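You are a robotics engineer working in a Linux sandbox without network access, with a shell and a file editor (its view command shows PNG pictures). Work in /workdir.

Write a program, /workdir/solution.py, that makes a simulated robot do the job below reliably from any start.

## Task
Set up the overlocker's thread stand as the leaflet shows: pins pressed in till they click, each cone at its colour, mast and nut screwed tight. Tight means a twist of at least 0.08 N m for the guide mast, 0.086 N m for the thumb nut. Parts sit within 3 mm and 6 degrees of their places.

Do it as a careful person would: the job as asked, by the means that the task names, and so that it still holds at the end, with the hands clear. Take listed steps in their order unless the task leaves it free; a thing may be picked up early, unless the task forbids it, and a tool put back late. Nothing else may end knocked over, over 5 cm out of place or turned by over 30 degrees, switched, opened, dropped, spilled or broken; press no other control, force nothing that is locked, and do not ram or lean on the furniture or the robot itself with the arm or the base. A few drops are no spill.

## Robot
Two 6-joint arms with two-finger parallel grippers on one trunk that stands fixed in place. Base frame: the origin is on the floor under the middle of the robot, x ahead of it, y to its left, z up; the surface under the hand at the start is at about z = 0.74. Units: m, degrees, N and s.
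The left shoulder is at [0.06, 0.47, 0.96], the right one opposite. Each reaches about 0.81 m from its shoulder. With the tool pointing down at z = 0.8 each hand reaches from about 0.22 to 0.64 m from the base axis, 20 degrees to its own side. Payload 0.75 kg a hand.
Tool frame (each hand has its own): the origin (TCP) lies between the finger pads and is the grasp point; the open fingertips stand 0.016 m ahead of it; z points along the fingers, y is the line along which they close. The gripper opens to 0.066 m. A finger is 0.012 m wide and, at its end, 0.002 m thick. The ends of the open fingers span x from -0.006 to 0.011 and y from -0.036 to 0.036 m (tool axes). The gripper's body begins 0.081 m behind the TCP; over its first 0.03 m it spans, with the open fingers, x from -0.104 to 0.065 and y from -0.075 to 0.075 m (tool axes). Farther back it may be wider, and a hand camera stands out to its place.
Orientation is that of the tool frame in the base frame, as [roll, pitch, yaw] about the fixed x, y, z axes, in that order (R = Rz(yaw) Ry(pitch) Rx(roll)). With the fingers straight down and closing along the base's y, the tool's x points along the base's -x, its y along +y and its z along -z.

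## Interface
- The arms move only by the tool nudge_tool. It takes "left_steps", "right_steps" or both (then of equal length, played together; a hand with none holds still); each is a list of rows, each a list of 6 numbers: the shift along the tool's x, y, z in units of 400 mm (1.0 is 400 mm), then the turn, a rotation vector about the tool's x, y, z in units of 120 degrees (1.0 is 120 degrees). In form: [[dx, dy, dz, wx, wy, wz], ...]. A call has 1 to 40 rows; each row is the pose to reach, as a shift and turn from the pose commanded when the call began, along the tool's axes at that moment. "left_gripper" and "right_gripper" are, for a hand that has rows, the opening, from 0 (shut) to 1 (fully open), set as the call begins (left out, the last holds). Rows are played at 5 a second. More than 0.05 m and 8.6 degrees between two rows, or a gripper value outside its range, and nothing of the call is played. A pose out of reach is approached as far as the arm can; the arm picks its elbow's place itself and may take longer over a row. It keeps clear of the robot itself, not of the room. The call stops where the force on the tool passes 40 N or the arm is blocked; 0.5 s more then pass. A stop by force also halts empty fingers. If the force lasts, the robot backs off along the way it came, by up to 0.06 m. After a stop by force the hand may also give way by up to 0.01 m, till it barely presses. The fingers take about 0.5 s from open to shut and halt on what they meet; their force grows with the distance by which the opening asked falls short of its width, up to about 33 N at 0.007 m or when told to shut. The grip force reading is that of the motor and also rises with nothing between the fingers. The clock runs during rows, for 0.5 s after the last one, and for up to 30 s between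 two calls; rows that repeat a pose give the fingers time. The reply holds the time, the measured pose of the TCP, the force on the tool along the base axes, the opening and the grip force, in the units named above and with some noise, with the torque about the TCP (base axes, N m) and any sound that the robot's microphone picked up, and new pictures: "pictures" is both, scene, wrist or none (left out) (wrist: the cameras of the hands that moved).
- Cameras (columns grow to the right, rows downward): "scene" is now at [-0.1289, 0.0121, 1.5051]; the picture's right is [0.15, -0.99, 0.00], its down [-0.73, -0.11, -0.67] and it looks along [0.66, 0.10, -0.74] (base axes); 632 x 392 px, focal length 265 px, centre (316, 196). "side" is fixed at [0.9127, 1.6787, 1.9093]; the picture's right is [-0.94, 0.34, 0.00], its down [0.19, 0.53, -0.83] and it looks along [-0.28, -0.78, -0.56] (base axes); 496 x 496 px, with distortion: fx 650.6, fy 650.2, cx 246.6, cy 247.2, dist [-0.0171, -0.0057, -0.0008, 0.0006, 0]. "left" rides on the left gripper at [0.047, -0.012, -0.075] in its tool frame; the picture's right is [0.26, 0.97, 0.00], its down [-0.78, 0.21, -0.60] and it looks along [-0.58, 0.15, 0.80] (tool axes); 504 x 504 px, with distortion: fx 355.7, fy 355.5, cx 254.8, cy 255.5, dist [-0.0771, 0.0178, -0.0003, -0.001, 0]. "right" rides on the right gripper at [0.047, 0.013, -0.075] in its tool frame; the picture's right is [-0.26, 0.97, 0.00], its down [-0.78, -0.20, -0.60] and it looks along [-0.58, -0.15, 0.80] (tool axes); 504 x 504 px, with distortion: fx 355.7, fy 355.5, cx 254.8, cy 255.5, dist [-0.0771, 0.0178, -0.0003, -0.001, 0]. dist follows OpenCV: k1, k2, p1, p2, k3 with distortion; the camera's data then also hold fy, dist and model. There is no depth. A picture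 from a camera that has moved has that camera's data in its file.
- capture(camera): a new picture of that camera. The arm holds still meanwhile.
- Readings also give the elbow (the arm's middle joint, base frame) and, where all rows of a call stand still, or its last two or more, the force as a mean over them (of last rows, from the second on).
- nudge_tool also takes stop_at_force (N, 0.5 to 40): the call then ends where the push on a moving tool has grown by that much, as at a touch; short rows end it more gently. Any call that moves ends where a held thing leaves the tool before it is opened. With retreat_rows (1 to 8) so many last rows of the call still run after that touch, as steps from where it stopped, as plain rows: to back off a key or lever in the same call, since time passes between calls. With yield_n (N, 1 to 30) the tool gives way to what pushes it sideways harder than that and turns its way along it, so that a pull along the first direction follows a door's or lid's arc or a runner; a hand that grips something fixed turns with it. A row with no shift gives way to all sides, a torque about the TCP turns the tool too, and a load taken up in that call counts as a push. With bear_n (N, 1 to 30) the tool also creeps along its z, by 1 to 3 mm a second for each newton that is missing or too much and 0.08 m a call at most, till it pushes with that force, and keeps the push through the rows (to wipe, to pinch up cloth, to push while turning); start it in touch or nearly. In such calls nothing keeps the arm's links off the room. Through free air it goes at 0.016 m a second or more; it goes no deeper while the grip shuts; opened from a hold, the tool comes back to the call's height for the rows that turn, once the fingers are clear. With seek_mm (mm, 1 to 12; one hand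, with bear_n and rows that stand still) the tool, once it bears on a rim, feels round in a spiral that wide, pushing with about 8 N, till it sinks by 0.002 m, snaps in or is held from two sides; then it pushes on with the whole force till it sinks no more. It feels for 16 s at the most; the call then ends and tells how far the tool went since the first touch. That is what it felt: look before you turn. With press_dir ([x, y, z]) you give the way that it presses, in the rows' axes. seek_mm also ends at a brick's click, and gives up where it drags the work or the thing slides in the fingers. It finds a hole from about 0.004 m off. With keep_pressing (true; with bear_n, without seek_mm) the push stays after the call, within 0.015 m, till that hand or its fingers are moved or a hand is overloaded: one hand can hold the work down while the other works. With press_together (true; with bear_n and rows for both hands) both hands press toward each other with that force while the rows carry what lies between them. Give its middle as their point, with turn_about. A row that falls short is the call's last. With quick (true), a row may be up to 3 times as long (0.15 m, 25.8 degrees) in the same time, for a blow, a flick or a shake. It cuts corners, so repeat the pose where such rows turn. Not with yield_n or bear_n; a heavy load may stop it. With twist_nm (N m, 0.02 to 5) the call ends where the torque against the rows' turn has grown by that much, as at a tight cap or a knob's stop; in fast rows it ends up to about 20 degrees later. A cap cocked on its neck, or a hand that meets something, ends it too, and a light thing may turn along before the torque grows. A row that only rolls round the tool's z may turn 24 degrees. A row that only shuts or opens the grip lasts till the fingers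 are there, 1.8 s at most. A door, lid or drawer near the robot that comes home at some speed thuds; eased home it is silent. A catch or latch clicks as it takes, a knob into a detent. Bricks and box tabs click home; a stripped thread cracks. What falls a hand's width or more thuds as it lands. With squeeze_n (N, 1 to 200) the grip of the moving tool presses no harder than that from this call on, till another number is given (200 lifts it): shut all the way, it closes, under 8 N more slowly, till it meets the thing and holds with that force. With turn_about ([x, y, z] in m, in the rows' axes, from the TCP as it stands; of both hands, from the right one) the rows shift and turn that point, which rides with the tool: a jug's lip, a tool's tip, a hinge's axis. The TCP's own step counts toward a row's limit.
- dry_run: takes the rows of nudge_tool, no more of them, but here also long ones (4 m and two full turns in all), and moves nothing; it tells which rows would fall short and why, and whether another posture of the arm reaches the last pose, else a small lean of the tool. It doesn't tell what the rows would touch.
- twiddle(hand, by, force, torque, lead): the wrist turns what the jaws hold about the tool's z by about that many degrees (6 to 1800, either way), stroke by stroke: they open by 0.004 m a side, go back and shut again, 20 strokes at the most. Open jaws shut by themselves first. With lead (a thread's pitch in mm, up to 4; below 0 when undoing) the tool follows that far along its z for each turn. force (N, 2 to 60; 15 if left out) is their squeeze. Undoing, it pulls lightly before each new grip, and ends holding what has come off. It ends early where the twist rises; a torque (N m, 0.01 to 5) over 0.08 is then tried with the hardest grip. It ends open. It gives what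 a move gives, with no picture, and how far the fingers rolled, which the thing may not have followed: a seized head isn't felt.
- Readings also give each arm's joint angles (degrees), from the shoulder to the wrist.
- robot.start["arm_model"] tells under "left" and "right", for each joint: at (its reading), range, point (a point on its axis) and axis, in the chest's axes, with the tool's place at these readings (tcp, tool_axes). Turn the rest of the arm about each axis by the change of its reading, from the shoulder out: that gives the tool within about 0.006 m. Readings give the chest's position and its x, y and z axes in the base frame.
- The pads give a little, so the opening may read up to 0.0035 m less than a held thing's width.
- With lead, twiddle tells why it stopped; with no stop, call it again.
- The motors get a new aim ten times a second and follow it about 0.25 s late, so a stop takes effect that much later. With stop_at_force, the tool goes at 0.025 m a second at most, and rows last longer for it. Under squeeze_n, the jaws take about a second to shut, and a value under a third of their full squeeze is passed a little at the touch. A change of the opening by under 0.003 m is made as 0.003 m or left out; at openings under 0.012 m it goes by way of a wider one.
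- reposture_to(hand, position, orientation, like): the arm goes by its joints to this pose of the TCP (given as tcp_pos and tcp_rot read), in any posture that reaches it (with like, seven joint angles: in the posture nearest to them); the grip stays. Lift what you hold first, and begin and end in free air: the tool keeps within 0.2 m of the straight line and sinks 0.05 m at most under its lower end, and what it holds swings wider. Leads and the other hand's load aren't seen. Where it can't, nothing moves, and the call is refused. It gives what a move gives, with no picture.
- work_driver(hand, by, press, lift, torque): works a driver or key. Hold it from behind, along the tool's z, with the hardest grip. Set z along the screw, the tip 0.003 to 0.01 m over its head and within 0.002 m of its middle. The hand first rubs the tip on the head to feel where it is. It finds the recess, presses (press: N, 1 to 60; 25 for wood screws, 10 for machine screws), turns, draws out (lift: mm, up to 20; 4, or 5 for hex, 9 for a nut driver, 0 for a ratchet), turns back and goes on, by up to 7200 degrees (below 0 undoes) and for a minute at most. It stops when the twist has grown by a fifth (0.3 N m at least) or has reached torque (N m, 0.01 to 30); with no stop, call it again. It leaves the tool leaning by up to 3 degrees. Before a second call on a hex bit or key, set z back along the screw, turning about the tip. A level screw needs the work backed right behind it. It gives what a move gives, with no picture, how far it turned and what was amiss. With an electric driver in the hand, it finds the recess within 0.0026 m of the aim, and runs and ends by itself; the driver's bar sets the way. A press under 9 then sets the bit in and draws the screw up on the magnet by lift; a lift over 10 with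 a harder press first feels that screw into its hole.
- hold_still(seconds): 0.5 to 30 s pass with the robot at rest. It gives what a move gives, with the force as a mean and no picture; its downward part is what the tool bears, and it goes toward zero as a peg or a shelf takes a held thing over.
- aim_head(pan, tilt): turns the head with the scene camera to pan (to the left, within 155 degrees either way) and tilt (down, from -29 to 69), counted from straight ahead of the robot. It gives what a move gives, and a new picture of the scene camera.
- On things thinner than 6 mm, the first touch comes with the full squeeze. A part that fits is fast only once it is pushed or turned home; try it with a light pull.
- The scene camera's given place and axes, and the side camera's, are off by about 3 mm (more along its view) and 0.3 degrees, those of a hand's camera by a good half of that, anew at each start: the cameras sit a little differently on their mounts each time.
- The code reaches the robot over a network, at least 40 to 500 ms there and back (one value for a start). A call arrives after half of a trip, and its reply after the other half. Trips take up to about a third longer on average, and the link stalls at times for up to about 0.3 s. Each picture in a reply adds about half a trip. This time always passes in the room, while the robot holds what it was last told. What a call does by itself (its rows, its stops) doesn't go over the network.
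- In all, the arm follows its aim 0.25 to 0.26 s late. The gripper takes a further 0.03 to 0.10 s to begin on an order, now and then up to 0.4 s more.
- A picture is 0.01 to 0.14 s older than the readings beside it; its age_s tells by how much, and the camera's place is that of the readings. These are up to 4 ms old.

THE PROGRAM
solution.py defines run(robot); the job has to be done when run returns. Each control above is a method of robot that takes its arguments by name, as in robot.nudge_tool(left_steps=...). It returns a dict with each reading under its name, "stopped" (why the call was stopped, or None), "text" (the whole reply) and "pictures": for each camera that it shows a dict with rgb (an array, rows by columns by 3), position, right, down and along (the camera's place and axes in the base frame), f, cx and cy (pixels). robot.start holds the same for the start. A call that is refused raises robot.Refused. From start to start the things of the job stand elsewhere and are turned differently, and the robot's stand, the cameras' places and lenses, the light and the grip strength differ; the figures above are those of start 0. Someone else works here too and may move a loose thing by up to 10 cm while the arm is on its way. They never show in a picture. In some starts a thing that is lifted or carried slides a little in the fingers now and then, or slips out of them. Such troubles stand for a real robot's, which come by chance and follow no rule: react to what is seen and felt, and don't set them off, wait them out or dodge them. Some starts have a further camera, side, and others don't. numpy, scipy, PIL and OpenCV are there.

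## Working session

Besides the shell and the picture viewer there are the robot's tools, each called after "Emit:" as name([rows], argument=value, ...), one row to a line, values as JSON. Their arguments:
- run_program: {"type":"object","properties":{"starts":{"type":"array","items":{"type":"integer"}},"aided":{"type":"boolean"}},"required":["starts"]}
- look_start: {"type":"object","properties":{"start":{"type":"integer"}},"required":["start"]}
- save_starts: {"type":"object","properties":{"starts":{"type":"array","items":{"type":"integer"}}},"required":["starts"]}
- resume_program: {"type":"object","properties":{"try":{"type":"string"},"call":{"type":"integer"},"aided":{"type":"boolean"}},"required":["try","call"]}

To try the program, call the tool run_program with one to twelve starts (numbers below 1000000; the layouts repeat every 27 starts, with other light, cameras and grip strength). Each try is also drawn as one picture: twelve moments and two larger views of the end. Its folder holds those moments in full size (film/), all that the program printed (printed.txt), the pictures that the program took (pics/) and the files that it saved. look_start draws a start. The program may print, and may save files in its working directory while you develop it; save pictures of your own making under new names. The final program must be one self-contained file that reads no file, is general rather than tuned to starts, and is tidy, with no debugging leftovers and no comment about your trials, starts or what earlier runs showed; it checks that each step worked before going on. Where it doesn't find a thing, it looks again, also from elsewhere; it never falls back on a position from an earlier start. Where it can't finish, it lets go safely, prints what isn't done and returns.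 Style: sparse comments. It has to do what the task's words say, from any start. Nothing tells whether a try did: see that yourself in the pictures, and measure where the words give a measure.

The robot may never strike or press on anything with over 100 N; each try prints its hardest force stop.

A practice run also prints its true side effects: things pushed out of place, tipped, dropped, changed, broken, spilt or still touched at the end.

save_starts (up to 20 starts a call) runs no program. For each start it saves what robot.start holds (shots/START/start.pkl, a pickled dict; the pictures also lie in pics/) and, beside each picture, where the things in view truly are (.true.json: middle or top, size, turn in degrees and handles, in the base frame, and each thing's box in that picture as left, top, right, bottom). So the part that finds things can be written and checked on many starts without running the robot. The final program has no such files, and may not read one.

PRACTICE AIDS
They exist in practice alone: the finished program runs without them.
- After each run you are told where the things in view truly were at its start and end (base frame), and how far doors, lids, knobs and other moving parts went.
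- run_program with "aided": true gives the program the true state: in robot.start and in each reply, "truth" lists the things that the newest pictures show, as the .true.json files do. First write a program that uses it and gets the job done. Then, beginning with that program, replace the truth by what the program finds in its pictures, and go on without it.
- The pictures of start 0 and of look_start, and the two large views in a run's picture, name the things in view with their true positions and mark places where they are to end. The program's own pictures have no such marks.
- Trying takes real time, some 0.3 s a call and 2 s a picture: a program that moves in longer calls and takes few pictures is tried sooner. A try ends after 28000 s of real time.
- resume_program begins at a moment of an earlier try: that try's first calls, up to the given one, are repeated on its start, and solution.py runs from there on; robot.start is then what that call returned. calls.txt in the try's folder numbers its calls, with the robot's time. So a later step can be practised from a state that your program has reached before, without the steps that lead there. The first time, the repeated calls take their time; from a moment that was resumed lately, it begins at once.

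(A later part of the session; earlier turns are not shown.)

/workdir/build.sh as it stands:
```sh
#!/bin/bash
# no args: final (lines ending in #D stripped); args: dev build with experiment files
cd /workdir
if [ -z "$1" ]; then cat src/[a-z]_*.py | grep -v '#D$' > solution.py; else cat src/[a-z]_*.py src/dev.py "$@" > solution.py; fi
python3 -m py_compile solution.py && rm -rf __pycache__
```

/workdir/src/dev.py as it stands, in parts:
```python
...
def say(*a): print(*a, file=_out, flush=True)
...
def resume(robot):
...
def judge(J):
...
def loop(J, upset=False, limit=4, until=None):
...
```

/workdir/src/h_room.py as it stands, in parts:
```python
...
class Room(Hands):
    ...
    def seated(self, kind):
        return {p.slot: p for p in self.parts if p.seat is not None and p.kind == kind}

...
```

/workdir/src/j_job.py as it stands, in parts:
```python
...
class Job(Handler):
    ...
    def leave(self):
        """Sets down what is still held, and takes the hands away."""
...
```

```bash
cd /workdir && cat > tools/j11.py <<'E'
class Forced(Job):
    """whole job; the first look at the last cone's place is treated as not anchored"""
    def glance(self, arm, eyes, kind=None):
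        views = super().glance(arm, eyes, kind)
        if kind == 'cone' and len(self.seated('cone')) == 3 and not getattr(self, 'forced', False) and all(eyes):
            self.forced = True; say('    FORCED')
            for v in views: v.anchored = False
        return views
def main(robot):
    J = Forced(robot) if not robot.start['clock'] > 1 else resume(robot)
    loop(J, limit=7); judge(J); J.leave()
E
./build.sh tools/j11.py && timeout 500 python3 tools/sim.py 3 9 && cp -r src bak/src_082; du -sh runs; df -h /workdir | tail -1
```

```text
3 0.56/0.60 Ah0r15 Ah0r5 D7l14cm m1l45/84/46 p4l55/90 p1l35/95 p1l35/90 p0l25/79 h3r25 h9 Ah4r15 h2l35 h2r15 h0r15 c2r35 c1r15 c5r35 c0r25 g3l25/91 n1r35/92 S1r20   75s
9 0.51/0.67 Ah0l5 Ah7r15 Ah0l15 D6l19cm m1l35/87/60 p1l25/53 p1l25/91 p1l25/102 p0l25/93 h2l15 h2l15 h3l35 h0r15 c6r45 c1r35 c6 Ac3r15 c1l15 c0r25 g2l1/156 n1l25/89 S1l1   40s
17G	runs
/dev/vda        252G   19G   63G  23% /
```

Emit:
run_program(starts=[124,125,126,127,128,129,130,131], aided=true)

```text
start 124: the program ran to its end; ended at 2610 s after 1184 calls; force stops 0; side effects: none; picture: runs/082_start124/film.png
truly, at the start (base frame, m): stand base middle [0.427, 0.038, 0.756], turned -96.0 degrees; cone holder middle [0.593, 0.111, 0.757], turned -45.0 degrees; overlock cone middle [0.597, -0.191, 0.792], turned -49.0 degrees; cone holder middle [0.275, -0.005, 0.757], turned -39.0 degrees; overlock cone middle [0.309, -0.191, 0.792], turned -124.0 degrees; cone holder middle [0.564, 0.006, 0.757], turned 163.0 degrees; overlock cone middle [0.434, -0.395, 0.792], turned 122.0 degrees; cone holder middle [0.304, -0.292, 0.757], turned 106.0 degrees; overlock cone middle [0.442, -0.186, 0.792], turned 84.0 degrees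; thread guide middle [0.347, 0.4, 0.752], turned -118.0 degrees; spool pin middle [0.537, 0.41, 0.791], turned -78.0 degrees; spool pin middle [0.546, 0.371, 0.791], turned -78.0 degrees; spool pin middle [0.554, 0.332, 0.791], turned -78.0 degrees; spool pin middle [0.562, 0.293, 0.791], turned -78.0 degrees; guide mast middle [0.572, 0.246, 0.858], turned -78.0 degrees; thumb nut middle [0.431, -0.312, 0.75], turned -133.0 degrees
truly, at the end (base frame, m): stand base middle [0.374, 0.126, 0.756], turned -79.0 degrees; cone holder middle [0.378, 0.017, 0.775], turned 22.0 degrees; overlock cone middle [0.339, 0.229, 0.814], turned -10.0 degrees; overlock cone middle [0.353, 0.159, 0.814], turned 25.0 degrees; cone holder middle [0.339, 0.228, 0.775], turned 19.0 degrees; overlock cone middle [0.366, 0.089, 0.814], turned -64.0 degrees; overlock cone middle [0.379, 0.017, 0.814], turned 126.0 degrees; thread guide middle [0.389, 0.129, 0.964], turned -80.0 degrees; guide mast middle [0.416, 0.133, 0.87], turned -109.0 degrees; thumb nut middle [0.416, 0.133, 0.98], turned -169.0 degrees; guide rest middle [0.387, 0.396, 0.746], turned -97.0 degrees

start 125: the program ran to its end; ended at 2452 s after 1024 calls; force stops 0; side effects: none; picture: runs/082_start125/film.png
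truly, at the start (base frame, m): stand base middle [0.433, 0.009, 0.756], turned 92.0 degrees; cone holder middle [0.298, 0.023, 0.757], turned 159.0 degrees; overlock cone middle [0.5, -0.334, 0.792], turned -64.0 degrees; cone holder middle [0.284, 0.267, 0.757], turned -166.0 degrees; overlock cone middle [0.405, -0.239, 0.792], turned 121.0 degrees; cone holder middle [0.583, -0.029, 0.757], turned -165.0 degrees; overlock cone middle [0.308, -0.371, 0.792], turned -37.0 degrees; cone holder middle [0.61, -0.146, 0.757], turned -26.0 degrees; overlock cone middle [0.507, -0.236, 0.792], turned 14.0 degrees; thread guide middle [0.413, 0.355, 0.758], turned -91.0 degrees; spool pin middle [0.617, 0.322, 0.791], turned -97.0 degrees; spool pin middle [0.612, 0.282, 0.791], turned -97.0 degrees; spool pin middle [0.607, 0.242, 0.791], turned -97.0 degrees; spool pin middle [0.601, 0.203, 0.791], turned -97.0 degrees; guide mast middle [0.595, 0.155, 0.858], turned -97.0 degrees; thumb nut middle [0.266, -0.215, 0.75], turned -51.0 degrees
truly, at the end (base frame, m): stand base middle [0.363, 0.046, 0.756], turned 79.0 degrees; cone holder middle [0.372, 0.007, 0.775], turned 179.0 degrees; overlock cone middle [0.359, -0.063, 0.814], turned -31.0 degrees; cone holder middle [0.386, 0.079, 0.775], turned -61.0 degrees; overlock cone middle [0.372, 0.008, 0.814], turned 116.0 degrees; overlock cone middle [0.386, 0.079, 0.814], turned -77.0 degrees; cone holder middle [0.399, 0.149, 0.775], turned 147.0 degrees; overlock cone middle [0.399, 0.15, 0.814], turned 64.0 degrees; thread guide middle [0.348, 0.049, 0.964], turned 80.0 degrees; guide mast middle [0.322, 0.054, 0.87], turned -151.0 degrees; thumb nut middle [0.322, 0.054, 0.98], turned 154.0 degrees; guide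 rest middle [0.406, 0.355, 0.746], turned -91.0 degrees

start 126: the program ran to its end; ended at 2647 s after 1088 calls; force stops 0; side effects: none; picture: runs/082_start126/film.png
truly, at the start (base frame, m): stand base middle [0.407, 0.101, 0.756], turned -93.0 degrees; cone holder middle [0.253, 0.05, 0.757], turned 100.0 degrees; overlock cone middle [0.488, -0.241, 0.792], turned -13.0 degrees; cone holder middle [0.608, 0.15, 0.757], turned -109.0 degrees; overlock cone middle [0.348, -0.119, 0.792], turned -82.0 degrees; cone holder middle [0.27, 0.189, 0.757], turned -139.0 degrees; overlock cone middle [0.35, -0.242, 0.792], turned -61.0 degrees; cone holder middle [0.467, -0.135, 0.757], turned 111.0 degrees; overlock cone middle [0.612, -0.16, 0.792], turned -12.0 degrees; thread guide middle [0.375, 0.423, 0.758], turned -86.0 degrees; spool pin middle [0.483, 0.501, 0.791], turned -83.0 degrees; spool pin middle [0.488, 0.462, 0.791], turned -83.0 degrees; spool pin middle [0.493, 0.422, 0.791], turned -83.0 degrees; spool pin middle [0.498, 0.382, 0.791], turned -83.0 degrees; guide mast middle [0.504, 0.335, 0.858], turned -83.0 degrees; thumb nut middle [0.269, -0.218, 0.75], turned 135.0 degrees
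truly, at the end (base frame, m): stand base middle [0.436, 0.114, 0.756], turned -83.0 degrees; overlock cone middle [0.407, 0.217, 0.814], turned 36.0 degrees; cone holder middle [0.407, 0.219, 0.775], turned 166.0 degrees; overlock cone middle [0.415, 0.148, 0.814], turned -92.0 degrees; overlock cone middle [0.424, 0.075, 0.814], turned 177.0 degrees; cone holder middle [0.433, 0.005, 0.775], turned 43.0 degrees; overlock cone middle [0.433, 0.006, 0.814], turned 12.0 degrees; thread guide middle [0.451, 0.115, 0.964], turned -83.0 degrees; guide mast middle [0.477, 0.119, 0.87], turned -21.0 degrees; thumb nut middle [0.477, 0.119, 0.98], turned -101.0 degrees; guide rest middle [0.368, 0.422, 0.746], turned -86.0 degrees; pin block middle [0.494, 0.414, 0.754], turned -83.0 degrees

start 127: the program ran to its end; ended at 3268 s after 1182 calls; force stops 0; side effects: none; picture: runs/082_start127/film.png
truly, at the start (base frame, m): stand base middle [0.597, -0.082, 0.756], turned 94.0 degrees; cone holder middle [0.29, 0.076, 0.757], turned 74.0 degrees; overlock cone middle [0.592, -0.507, 0.792], turned 164.0 degrees; cone holder middle [0.408, -0.023, 0.757], turned -96.0 degrees; overlock cone middle [0.441, -0.261, 0.792], turned 38.0 degrees; cone holder middle [0.377, -0.116, 0.757], turned -87.0 degrees; overlock cone middle [0.42, -0.449, 0.792], turned -87.0 degrees; cone holder middle [0.473, -0.128, 0.757], turned 70.0 degrees; overlock cone middle [0.576, -0.351, 0.792], turned -124.0 degrees; thread guide middle [0.383, 0.293, 0.756], turned -57.0 degrees; spool pin middle [0.571, 0.325, 0.791], turned -76.0 degrees; spool pin middle [0.581, 0.286, 0.791], turned -76.0 degrees; spool pin middle [0.591, 0.247, 0.791], turned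 -76.0 degrees; spool pin middle [0.601, 0.209, 0.791], turned -76.0 degrees; guide mast middle [0.613, 0.162, 0.858], turned -76.0 degrees; thumb nut middle [0.427, -0.335, 0.75], turned 14.0 degrees
truly, at the end (base frame, m): stand base middle [0.347, 0.007, 0.756], turned 70.0 degrees; cone holder middle [0.398, 0.104, 0.775], turned 37.0 degrees; overlock cone middle [0.326, -0.099, 0.814], turned -137.0 degrees; overlock cone middle [0.351, -0.031, 0.814], turned 37.0 degrees; cone holder middle [0.327, -0.099, 0.775], turned -76.0 degrees; overlock cone middle [0.375, 0.037, 0.814], turned -79.0 degrees; overlock cone middle [0.399, 0.104, 0.814], turned 49.0 degrees; thread guide middle [0.333, 0.012, 0.964], turned 70.0 degrees; guide mast middle [0.308, 0.021, 0.87], turned -125.0 degrees; thumb nut middle [0.308, 0.021, 0.98], turned -141.0 degrees

start 128: the program ran to its end; ended at 2288 s after 1016 calls; force stops 0; side effects: none; picture: runs/082_start128/film.png
truly, at the start (base frame, m): stand base middle [0.441, 0.149, 0.756], turned 170.0 degrees; cone holder middle [0.378, -0.043, 0.757], turned 78.0 degrees; overlock cone middle [0.468, -0.247, 0.792], turned -65.0 degrees; cone holder middle [0.274, -0.027, 0.757], turned 142.0 degrees; overlock cone middle [0.451, -0.143, 0.792], turned -101.0 degrees; cone holder middle [0.562, -0.024, 0.757], turned 16.0 degrees; overlock cone middle [0.357, -0.264, 0.792], turned 129.0 degrees; cone holder middle [0.371, -0.136, 0.757], turned -177.0 degrees; overlock cone middle [0.572, -0.133, 0.792], turned 16.0 degrees; thread guide middle [0.316, 0.492, 0.748], turned 45.0 degrees; spool pin middle [0.616, 0.477, 0.791], turned -114.0 degrees; spool pin middle [0.6,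 0.441, 0.791], turned -114.0 degrees; spool pin middle [0.583, 0.404, 0.791], turned -114.0 degrees; spool pin middle [0.567, 0.368, 0.791], turned -114.0 degrees; guide mast middle [0.547, 0.324, 0.858], turned -114.0 degrees; thumb nut middle [0.296, -0.106, 0.75], turned -125.0 degrees
truly, at the end (base frame, m): stand base middle [0.423, 0.17, 0.756], turned 165.0 degrees; overlock cone middle [0.531, 0.158, 0.814], turned -8.0 degrees; overlock cone middle [0.464, 0.176, 0.814], turned 147.0 degrees; cone holder middle [0.531, 0.157, 0.775], turned 157.0 degrees; overlock cone middle [0.392, 0.194, 0.814], turned -149.0 degrees; overlock cone middle [0.322, 0.213, 0.814], turned 69.0 degrees; thread guide middle [0.419, 0.155, 0.964], turned 165.0 degrees; guide mast middle [0.412, 0.129, 0.87], turned -142.0 degrees; thumb nut middle [0.412, 0.129, 0.98], turned -68.0 degrees; guide rest middle [0.394, 0.463, 0.746], turned -80.0 degrees

start 129: the program ran to its end; ended at 2135 s after 964 calls; force stops 0; side effects: none; picture: runs/082_start129/film.png
truly, at the start (base frame, m): stand base middle [0.428, -0.06, 0.756], turned -90.0 degrees; cone holder middle [0.293, -0.035, 0.757], turned 84.0 degrees; overlock cone middle [0.499, -0.456, 0.792], turned -91.0 degrees; cone holder middle [0.548, 0.053, 0.757], turned 38.0 degrees; overlock cone middle [0.351, -0.266, 0.792], turned 150.0 degrees; cone holder middle [0.55, -0.073, 0.757], turned -105.0 degrees; overlock cone middle [0.478, -0.353, 0.792], turned 136.0 degrees; cone holder middle [0.595, -0.185, 0.757], turned -161.0 degrees; overlock cone middle [0.634, -0.363, 0.792], turned 103.0 degrees; thread guide middle [0.329, 0.298, 0.756], turned -51.0 degrees;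 spool pin middle [0.504, 0.329, 0.791], turned -66.0 degrees; spool pin middle [0.52, 0.292, 0.791], turned -66.0 degrees; spool pin middle [0.536, 0.255, 0.791], turned -66.0 degrees; spool pin middle [0.553, 0.219, 0.791], turned -66.0 degrees; guide mast middle [0.572, 0.175, 0.858], turned -66.0 degrees; thumb nut middle [0.242, -0.261, 0.75], turned 12.0 degrees
truly, at the end (base frame, m): stand base middle [0.289, -0.058, 0.756], turned -89.0 degrees; overlock cone middle [0.271, 0.05, 0.814], turned -36.0 degrees; cone holder middle [0.271, 0.05, 0.775], turned -63.0 degrees; overlock cone middle [0.273, -0.021, 0.814], turned -107.0 degrees; overlock cone middle [0.273, -0.093, 0.814], turned -149.0 degrees; overlock cone middle [0.275, -0.165, 0.814], turned 145.0 degrees; thread guide middle [0.304, -0.058, 0.964], turned -89.0 degrees; guide mast middle [0.331, -0.057, 0.87], turned -94.0 degrees; thumb nut middle [0.331, -0.057, 0.98], turned -122.0 degrees; guide rest middle [0.379, 0.255, 0.746], turned -90.0 degrees

start 130: the program ran to its end; ended at 2217 s after 989 calls; force stops 0; side effects: none; picture: runs/082_start130/film.png
truly, at the start (base frame, m): stand base middle [0.365, 0.005, 0.756], turned -88.0 degrees; cone holder middle [0.556, 0.221, 0.757], turned -99.0 degrees; overlock cone middle [0.494, -0.342, 0.792], turned -118.0 degrees; cone holder middle [0.563, -0.005, 0.757], turned -84.0 degrees; overlock cone middle [0.377, -0.247, 0.792], turned 140.0 degrees; cone holder middle [0.55, 0.112, 0.757], turned 162.0 degrees; overlock cone middle [0.364, -0.383, 0.792], turned 111.0 degrees; cone holder middle [0.244, -0.283, 0.757], turned 168.0 degrees; overlock cone middle [0.475, -0.212, 0.792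], turned 20.0 degrees; thread guide middle [0.289, 0.314, 0.754], turned 79.0 degrees; spool pin middle [0.45, 0.428, 0.791], turned -90.0 degrees; spool pin middle [0.45, 0.388, 0.791], turned -90.0 degrees; spool pin middle [0.45, 0.348, 0.791], turned -90.0 degrees; spool pin middle [0.45, 0.308, 0.791], turned -90.0 degrees; guide mast middle [0.45, 0.26, 0.858], turned -90.0 degrees; thumb nut middle [0.224, -0.192, 0.75], turned 148.0 degrees
truly, at the end (base frame, m): stand base middle [0.279, -0.032, 0.756], turned -109.0 degrees; overlock cone middle [0.298, 0.076, 0.814], turned -33.0 degrees; overlock cone middle [0.276, 0.008, 0.814], turned 62.0 degrees; cone holder middle [0.298, 0.076, 0.775], turned 147.0 degrees; overlock cone middle [0.253, -0.06, 0.814], turned -166.0 degrees; overlock cone middle [0.229, -0.128, 0.814], turned 64.0 degrees; thread guide middle [0.294, -0.037, 0.964], turned -108.0 degrees; guide mast middle [0.319, -0.045, 0.87], turned -6.0 degrees; thumb nut middle [0.319, -0.045, 0.98], turned 59.0 degrees; guide rest middle [0.298, 0.316, 0.746], turned -84.0 degrees; pin block middle [0.45, 0.34, 0.754], turned -90.0 degrees

start 131: the program ran to its end; ended at 2631 s after 1152 calls; force stops 0; side effects: none; picture: runs/082_start131/film.png
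truly, at the start (base frame, m): stand base middle [0.553, -0.05, 0.756], turned 89.0 degrees; cone holder middle [0.309, 0.182, 0.757], turned 142.0 degrees; overlock cone middle [0.608, -0.447, 0.792], turned 161.0 degrees; cone holder middle [0.346, 0.013, 0.757], turned 19.0 degrees; overlock cone middle [0.42, -0.332, 0.792], turned -109.0 degrees; cone holder middle [0.302, -0.345, 0.757], turned -99.0 degrees; overlock cone middle [0.506, -0.44, 0.792], turned -31.0 degrees; cone holder middle [0.399, -0.143, 0.757], turned -62.0 degrees; overlock cone middle [0.554, -0.336, 0.792], turned -21.0 degrees; thread guide middle [0.442, 0.266, 0.753], turned 89.0 degrees; spool pin middle [0.635, 0.345, 0.791], turned -85.0 degrees; spool pin middle [0.638, 0.305, 0.791], turned -85.0 degrees; spool pin middle [0.642, 0.265, 0.791], turned -85.0 degrees; spool pin middle [0.645, 0.225, 0.791], turned -85.0 degrees; guide mast middle [0.649, 0.177, 0.858], turned -85.0 degrees; thumb nut middle [0.31, -0.231, 0.75], turned 109.0 degrees
truly, at the end (base frame, m): stand base middle [0.342, 0.024, 0.756], turned 69.0 degrees; cone holder middle [0.396, 0.12, 0.775], turned 103.0 degrees; overlock cone middle [0.319, -0.081, 0.814], turned -141.0 degrees; overlock cone middle [0.344, -0.014, 0.814], turned -177.0 degrees; overlock cone middle [0.37, 0.054, 0.814], turned -29.0 degrees; overlock cone middle [0.396, 0.12, 0.814], turned -67.0 degrees; thread guide middle [0.327, 0.03, 0.964], turned 70.0 degrees; guide mast middle [0.303, 0.039, 0.87], turned -101.0 degrees; thumb nut middle [0.303, 0.039, 0.98], turned -132.0 degrees
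```

```bash
cd /workdir && ./build.sh && md5sum solution.py; for f in runs/082_start*/out.txt; do echo "== $f"; grep -h "TROUBLE\|GIVEUP\|DONE\|JUDGE\|Traceback" $f | cut -c1-260; grep -h -B2 -A3 FORCED $f | cut -c1-110; done
```

```text
3de1498e2ca88de4dad5f9e5f7b08a22  solution.py
== runs/082_start124/out.txt
TROUBLE put nut 1 of 1 in its place : the nut is not where it was @ mount/fetch/pick/grasp 872
DONE 2606.3
JUDGE h-0,-1,0/0 h0,1,0/0 h1,1,0/0 h1,1,0/0 m1,1,0/0 c0,1,-0/0 c-0,2,-0/0 c-1,1,-0/0 c-0,0,-0/0 p0,1,0/0 p1,-0,0/0 p0,1,0/0 p1,-1,0/0 g-0,0,-0/0y-1 n1,1,-0/0
    anchor right 44 1.0 [-0.08 -0.39  0.94]
    anchor left 20 0.95 [ 0.98 -0.21  1.38]
    FORCED
  sits red cone 189 0.9 [0.22 1.56 0.81] [ 0.03 -0.04 -0.  ] T:0.7,-0.1,z-0.8,tilt0/0.0
    kept 70
  left red cone T:0.9,1.4,z-0.0,tilt0/0.0
== runs/082_start125/out.txt
DONE 2443.6
JUDGE h-1,-0,0/0 h1,-0,0/0 h1,-1,0/0 h-0,0,0/0 m0,-0,0/0 c0,-1,-0/0 c0,-0,-0/0 c1,-0,-0/0 c1,1,-0/0 p1,-0,0/0 p1,1,1/0 p0,-1,0/0 p0,-0,0/0 g0,0,-0/0y1 n0,-0,-0/0
    anchor right 16 1.0 [-0.48 -0.14 -0.06]
    anchor left 10 1.0 [ 0.05 -0.4   0.28]
    FORCED
  sits green cone 167 0.84 [-0.05  0.15  0.84] [ 0.23 -0.04  0.  ] T:-1.4,0.3,z-0.8,tilt0/0.2
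    kept 54
  left green cone T:-1.5,0.2,z-0.0,tilt0/0.0
== runs/082_start126/out.txt
TROUBLE screw the mast tight : something is in the fingers' way @ tighten/screw/close_in 138
TROUBLE put holder 4 of 4 in its place : the holder has slipped out of the fingers @ mount/thread/bring/move/follow/play/<genexpr>/send 563
DONE 2641.9
JUDGE h0,-1,0/0 h0,0,0/0 h-0,0,0/0 h-0,-0,0/0 m0,-1,0/0 c2,-0,-0/0 c-0,-1,-0/0 c1,-1,-0/0 c-1,-0,-0/0 p0,0,1/0 p0,-1,0/0 p-0,-0,0/0 p-0,0,0/0 g1,0,-0/0y0 n0,-1,-0/0
    anchor left 52 0.95 [ 0.03  0.2  -0.15]
    anchor right 14 1.0 [0.4  0.05 0.49]
    FORCED
  sits green cone 181 0.84 [-0.44  0.41  0.77] [ 0.1  -0.21 -0.  ] T:-0.1,-0.1,z-0.8,tilt0/0.2
    kept 56
  left green cone T:-0.7,0.2,z-0.0,tilt0/0.0
== runs/082_start127/out.txt
DONE 3257.6
JUDGE h1,1,0/0 h1,-0,0/0 h2,-1,0/0 h0,-0,0/0 m-0,-1,0/0 c1,-1,-0/0 c2,-1,-0/0 c2,-0,-0/0 c1,0,-0/0 p0,-1,1/0 p0,-0,1/0 p1,-0,0/0 p1,0,0/0 g-0,-0,-0/0y0 n-0,-1,-0/0
    anchor right 16 1.0 [-0.22  0.41  0.19]
    anchor left 16 1.0 [-0.44 -0.84  0.57]
    FORCED
  sits green cone 156 0.86 [0.95 0.82 0.97] [ 0.15 -0.07  0.  ] T:-0.6,-0.4,z-1.0,tilt0/0.2
    kept 64
  left green cone T:0.3,0.3,z-0.0,tilt0/0.0
== runs/082_start128/out.txt
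DONE 2284.2
JUDGE h-0,0,0/0 h0,-0,0/0 h0,1,0/0 h0,2,0/0 m0,0,0/0 c1,-0,-0/0 c-2,-0,-0/0 c0,1,-0/0 c1,1,-0/0 p-0,0,0/0 p0,1,1/0 p1,1,1/0 p1,-0,0/0 g-0,1,-0/0y0 n0,0,-0/0
    anchor left 84 1.0 [-0.54 -0.17  0.21]
    anchor right 16 1.0 [ 0.1  -0.34 -0.31]
    FORCED
  sits green cone 153 0.78 [ 2.04 -0.07  0.95] [ 0.09  0.25 -0.  ] T:-0.2,0.0,z-1.0,tilt0/0.3
    kept 54
  left green cone T:2.1,-0.1,z0.0,tilt0/0.0
== runs/082_start129/out.txt
TROUBLE put holder 1 of 4 in its place : the holder has slipped out of the fingers @ mount/thread/bring/move/follow/play/<genexpr>/send 348
DONE 2130.9
JUDGE h-1,1,0/0 h-0,-0,0/0 h-1,-1,0/0 h-1,-1,0/0 m-0,0,0/0 c-0,-0,-0/0 c-1,1,-0/0 c-1,-1,-0/0 c-1,0,-0/0 p-0,-1,0/0 p-0,-1,0/0 p-0,-0,0/0 p-0,-0,0/0 g0,-0,-0/0y0 n-0,0,-0/0
    anchor right 35 1.0 [ 0.18 -0.06 -0.07]
    anchor left 65 0.97 [-0.53  0.19 -0.46]
    FORCED
  sits yellow cone 202 0.85 [0.01 0.26 0.94] [ 0.25 -0.38  0.  ] T:0.2,0.3,z-0.9,tilt0/0.4
    kept 55
  left yellow cone T:-0.1,0.3,z-0.0,tilt0/0.0
== runs/082_start130/out.txt
TROUBLE put cone 1 of 4 in its place : the green cone is not where it was @ mount/fetch/pick/grasp 504
DONE 2212.9
JUDGE h-1,0,0/0 h-0,1,0/0 h-0,-1,0/0 h-1,-0,0/0 m-1,0,0/0 c-0,-1,-0/0 c-1,0,-0/0 c-1,1,-0/0 c-1,-0,-0/0 p-0,-1,0/0 p-0,0,0/0 p0,-0,0/0 p0,-0,0/0 g-0,1,-0/0y1 n-1,0,-0/0
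    anchor right 32 1.0 [ 0.07  0.01 -0.3 ]
    anchor left 22 0.96 [ 0.17 -0.09  0.24]
    FORCED
  sits yellow cone 188 0.88 [0.64 0.55 0.61] [-0.16 -0.09  0.  ] T:-0.6,-0.0,z-0.6,tilt0/0.2
    kept 53
  left yellow cone T:-0.0,0.7,z0.0,tilt0/0.0
== runs/082_start131/out.txt
DONE 2624.3
JUDGE h1,-0,0/0 h1,1,0/0 h1,1,0/0 h1,1,0/0 m0,-0,0/0 c2,-0,-0/0 c1,1,-0/0 c2,1,-0/0 c1,-0,-0/0 p0,-0,1/0 p1,1,0/0 p0,0,0/0 p0,0,0/0 g0,1,-0/0y1 n0,-0,-0/0
    anchor right 27 0.96 [0.07 0.19 0.25]
    anchor left 14 1.0 [-0.32  0.36  0.14]
    FORCED
  sits green cone 179 0.84 [0.63 0.94 1.01] [-0.19  0.    0.  ] T:0.3,0.2,z-1.0,tilt0/0.2
    kept 61
  left green cone T:1.0,1.3,z-0.0,tilt0/0.0
```

```bash
cd /workdir; for f in runs/082_start*/out.txt; do awk -v f=$f 'BEGIN{printf "%s ",f} /STEP put cone 4/{c=1} c&&/anchor/{printf "%s:%s/%s ",$2,$3,$4} c&&/  held/{print ""; exit}' $f; done; grep -n "STEP screw the mast" runs/082_start126/out.txt; awk '/STEP screw the mast/{c++} c>=1&&c<=2{print} /CHECKPOINT mastT/{exit}' runs/082_start126/out.txt | grep -v kept | cut -c1-170 | head -70; grep CHECKPOINT runs/082_start125/out.txt | tr '\n' ';'
```

```text
runs/082_start124/out.txt right:38/0.97 left:14/1.0 
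runs/082_start125/out.txt right:27/0.96 left:14/1.0 
runs/082_start126/out.txt right:38/0.97 left:7/1.0 
runs/082_start127/out.txt right:27/1.0 left:15/1.0 
runs/082_start128/out.txt 
runs/082_start129/out.txt right:66/0.97 left:17/1.0 
runs/082_start130/out.txt right:35/0.8 left:27/1.0 
runs/082_start131/out.txt right:27/0.96 left:16/0.94 
66:STEP screw the mast tight
147:STEP screw the mast tight
STEP screw the mast tight
      creep [ 1.08 -0.68 -9.83] 0.0 [ 3.  -2.4  5.3]
      creep [ 0.34 -0.13 -6.59] 0.0 [-0.4  0.4  4. ]
      creep [-0.12  0.29 -6.19] 1.9 [ 2.6 -1.8  5.2]
      creep [-0.31  0.42 -3.64] 1.2 [ 2.5 -2.6  4.7]
      creep [-0.22  0.47 -3.27] 2.8 [ 2.4 -2.5  4.6]
      creep [ 0.2   0.16 -0.14] 1.3 [ 1.6 -2.   4. ]
  stroke 150 [-0.27  0.44 22.43] 0.0208 0.07 150 [-0.05 -0.33 -1.14] 0
  stroke 150 [-0.38 -0.19 -2.14] 0.0208 0.0 150 [ 0.23 -0.5  -2.62] 0
  stroke 150 [ 0.04 -0.22 -3.01] 0.0208 -0.01 150 [ 0.23  0.25 -3.54] 0
  stroke 150 [-0.25  0.12 -3.67] 0.0208 0.04 149 [-0.03  0.51 -4.38] 0
  stroke 150 [-0.62  0.39 -5.04] 0.0208 0.04 150 [ 0.3   0.43 -5.18] 0
      creep [ -0.84  -0.69 -10.06] 0.0 [ 3.1 -2.2  5.3]
      creep [-0.67 -0.54 -8.36] 1.3 [-0.6  1.2  2.1]
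      creep [ 0.8   0.02 -4.14] 0.0 [ 3.6 -3.2  5.3]
      creep [-1.21  1.59 -2.39] 0.3 [-11.6  10.6  -4.8]
      creep [ 0.45 -0.13  0.71] 0.0 [ 7.1 -7.1  3.6]
  stroke 150 [-0.27  0.59 -6.14] 0.0208 0.07 150 [-1.3   0.91 -0.8 ] 0
  stroke 150 [-1.57  0.77 -0.38] 0.0208 0.0 150 [-1.69  1.22 -0.41] 0
      creep [-0.64 -0.07 -9.68] 0.0 [ 11.9 -11.2   2.7]
      creep [ 0.71  0.16 -7.03] 0.4 [ 12.6 -11.4   2.7]
      creep [-0.02  0.43 -5.48] 1.3 [ 10.4 -10.6   3.3]
      creep [ 0.    0.41 -4.92] 2.6 [ 10.5 -11.1   3.9]
      creep [ 0.04  0.37 -4.99] 4.4 [ 6.2 -6.7  2.6]
      creep [ 0.01  0.21 -4.98] 6.0 [ 10.7 -11.3   7.8]
      creep [-0.21  0.43 -5.07] 7.4 [  9.8 -10.7   9.6]
      creep [-0.34  0.46 -5.14] 8.8 [ 9.2 -8.5 11.3]
TROUBLE screw the mast tight : something is in the fingers' way @ tighten/screw/close_in 138
RECOVER
  base found 961 0.98 [ 66.41 -11.4    0.94]
  sits mast 40 0.07 [-0.19 -0.19 -5.47] [ 1.73 -2.36  0.  ] T:-71.7,19.2,z5.6,tilt0/2.9
stock [('mast', [405.0, 129.0, 758.0], 0), ('pin', [504.0, 378.0, 746.0], 0), ('pin', [490.0, 497.0, 746.0], 1), ('pin', [499.0, 417.0, 746.0], 0), ('pin', [494.0, 457.0,
CHECKPOINT rec159 159 443.8
STEP put mast 1 of 1 in its place
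fetch mast 0 [0.8] 443.8
pick mast left tilt 35 (128, np.float64(0.65), array([-0.64, -0.22,  0.07]), 'T:-0.2,0.4,z-0.4,tilt0/0.2') None
      creep [ 1.31 -4.27 -7.92] 0.0 [-7.2  5.9  1.7]
      creep [ 0.81 -4.07 -4.04] 0.0 [ 0.8 -1.7  4. ]
      creep [ 0.74 -1.23 -3.38] 0.0 [-7.4  5.1 -0.6]
      creep [ 0.34 -0.88 -1.96] 0.6 [-6.9  5.7 -0.9]
      creep [ 0.44 -0.05 -0.18] 0.6 [-2.9  2.   2.2]
  gripped 0.0122 32.6 [-0.22  0.34  0.12]
    anchor left 22 1.0 [-0.2  -0.22  0.11]
    anchor right 140 1.0 [-0.03 -0.57  0.52]
  held 153 0.74 [0.16 1.52 0.29] [ 0.19 -0.04  0.  ] T:0.0,-0.6,z-1.3,tilt0/0.2
    anchor right 141 0.97 [ 0.17 -0.57  0.44]
  held 207 0.72 [-0.16 -0.48  0.14] [-0.03 -0.02  0.  ] T:-0.3,-0.7,z-1.3,tilt0/0.3
      creep [  0.84  -0.84 -10.68] 0.0 [ 1.8 -1.8  3.2]
      creep [ 0.47 -0.78 -6.85] 0.0 [ 0.7 -0.4  3.3]
      creep [-1.52  0.91 -5.58] 1.2 [-10.1   6.9  -1.5]
      creep [ 0.26 -0.47 -3.55] 1.0 [ 4.2 -3.3  0.6]
      creep [ 0.21 -0.42 -3.49] 1.8 [-2.9  2.7 -0.7]
      creep [ 0.28 -0.4  -3.28] 2.3 [-0.1  0.5  1.1]
      creep [-0.79  0.49 -2.84] 2.5 [0.7 0.5 3. ]
      creep [ 0.21 -0.28 -1.69] 2.0 [ 3.1 -2.6  0.7]
      creep [-0.2   0.03 -2.  ] 2.1 [-5.5  4.3 -1.5]
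      creep [-0.31  0.14 -1.77] 2.6 [-2.3  2.1  0.6]
      creep [-0.41  0.31 -1.75] 2.3 [-2.7  1.6  0.1]
      creep [-0.03 -0.03 -1.3 ] 1.6 [-0.2 -0.6 -0.5]
      creep [ 0.41 -0.36 -0.64] 1.7 [ 2.9 -2.3  1.9]
      creep [-0.16 -0.04 -0.06] 1.8 [-0.1  0.   2.5]
      creep [ 0.19 -0.02  0.46] 2.0 [-0.1  0.5  1.5]
      creep [ 0.1  -0.04  0.93] 2.3 [ 0.6 -2.1  2.1]
      creep [ 0.41 -0.21  2.62] 1.3 [ 3.2 -3.4  0.8]
      creep [-0.03 -0.13  3.61] 1.5 [ 2.7 -2.2  2.7]
  try [ 0.03  0.13 -3.61] [ 2.7 -2.2  2.7]
    anchor left 34 1.0 [-0.42 -0.31  0.1 ]
    anchor right 125 0.97 [ 0.29 -0.73  0.51]
  held 119 0.56 [ 0.54  0.42 -0.11] [ 0.13 -0.14 -0.  ] T:-0.0,-0.3,z-1.1,tilt0/0.3
  in [ 0.11  0.58 -6.92] [ 1.7 -1.2  3.4]
CHECKPOINT look 22 62.4;CHECKPOINT shift 76 192.9;CHECKPOINT mast1 125 336.8;CHECKPOINT mastT 170 450.2;CHECKPOINT pin1 207 548.6;CHECKPOINT pin2 274 722.4;CHECKPOINT pin3 311 821.3;CHECKPOINT pin4 349 919.1;CHECKPOINT holder1 402 1092.2;CHECKPOINT holder2 443 1192.9;CHECKPOINT holder3 505 1340.9;CHECKPOINT holder4 546 1441.0;CHECKPOINT cone1 602 1565.4;CHECKPOINT cone2 640 1660.2;CHECKPOINT cone3 675 1732.3;CHECKPOINT cone4 721 1826.2;CHECKPOINT guide1 769 1936.6;CHECKPOINT nut1 805 2026.2;CHECKPOINT nutT 1017 2443.6;
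```

```bash
cd /workdir && sed -n 1,66p runs/082_start126/out.txt | grep -v "creep\|kept" | cut -c1-150; ls runs/082_start126/film; ls runs/082_start126/pics | grep png | sort -n | sed -n 20,50p | tr '\n' ' '
```

```text
STEP find the parts
sight lrlrll (array([409.37,  94.72, 740.  ]), np.float64(-93.48836162598879))
sight lrlrlllrlrlrlr (array([410.37,  96.69, 740.  ]), np.float64(-93.39581750131258))
stock [('mast', [509.0, 330.0, 745.0], 0), ('pin', [489.0, 497.0, 746.0], 0), ('pin', [494.0, 457.0, 746.0], 0), ('pin', [499.0, 417.0, 746.0], 0), ('
CHECKPOINT look 21 62.5
STEP bring the base into reach
shift 10.5 0.2 [] 62.5
drag 0.2 left [-0.04  0.03 -0.  ] 1
  base 80 0.98 [0.63 0.01 0.55 0.31 0.08 0.96]
    haul 2 0 0.4 [ 22.5 -19.3  -1.2] 0.0054
    haul 10 1 0.4 [ 24.1 -19.   -2.9] 0.0054
    haul 20 1 0.5 [ 22.1 -17.2  -3.3] 0.0054
    haul 29 1 0.5 [ 23.8 -19.4  -2.8] 0.0054
    haul 41 1 0.6 [ 22.7 -17.4  -3.2] 0.0054
    haul 50 1 0.6 [ 23.  -16.8  -3.3] 0.0054
  base found 963 1.0 [ 0.85 -4.86  5.79]
shift 0.3 [] [] 151.5
CHECKPOINT shift 48 151.5
STEP put mast 1 of 1 in its place
fetch mast 0 [1.2] 151.5
pick mast left tilt 35 (136, np.float64(0.71), array([-0.35,  0.51,  0.17]), 'T:0.4,-0.4,z0.4,tilt0/0.3') None
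  gripped 0.0118 32.8 [-0.05 -0.56 -0.09]
    anchor left 32 1.0 [-0.53 -0.26  0.05]
    anchor right 103 0.96 [-0.18 -0.44  0.51]
  held 140 0.66 [ 2.66 -0.53  1.49] [-0.46 -0.67 -0.  ] T:-0.6,-1.1,z-0.4,tilt1/1.0
    anchor right 3 0.02 [-0.02  0.05  0.09]
  held 173 0.72 [-0.55 -0.29  0.4 ] [ 0.04  0.   -0.  ] T:-66.3,10.9,z-1.1,tilt1/1.1
  try [-0.69  0.6  -6.35] [-7.4  6.6 -0.1]
    anchor left 1 0.02 [0.14 0.01 0.05]
    anchor right 6 0.05 [-0.61 -0.27  0.24]
  held 108 0.6 [-0.05  0.39 -0.26] [-0.16 -0.08  0.  ] T:-66.6,10.7,z-1.5,tilt1/0.5
  in [ 0.87 -0.17 -8.49] [-5.   4.6  1.2]
    anchor left 0 0.0 [0. 0. 0.]
    anchor right 3 0.02 [ 0.08  0.09 -0.03]
  sits mast 153 0.7 [ 0.45  1.32 -0.48] [ 0.13  0.04 -0.  ] T:-66.0,9.5,z0.5,tilt0/0.1
  left mast T:-65.4,10.6,z-0.0,tilt0/0.0
CHECKPOINT mast1 84 245.4
STEP screw the mast tight
00_0s.png
01_62s.png
02_135s.png
03_276s.png
04_427s.png
05_666s.png
06_916s.png
07_1133s.png
08_1399s.png
09_1927s.png
10_2372s.png
11_2647s.png
023_right.png 026_left.png 026_right.png 029_left.png 029_right.png 033_left.png 060_left.png 060_right.png 065_left.png 065_right.png 070_left.png 072_left.png 086_left.png 086_right.png 088_right.png 106_left.png 106_right.png 109_left.png 109_right.png 180_left.png 180_right.png 182_left.png 182_right.png 184_left.png 184_right.png 186_left.png 186_right.png 188_left.png 188_right.png 190_left.png 190_right.png 
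```

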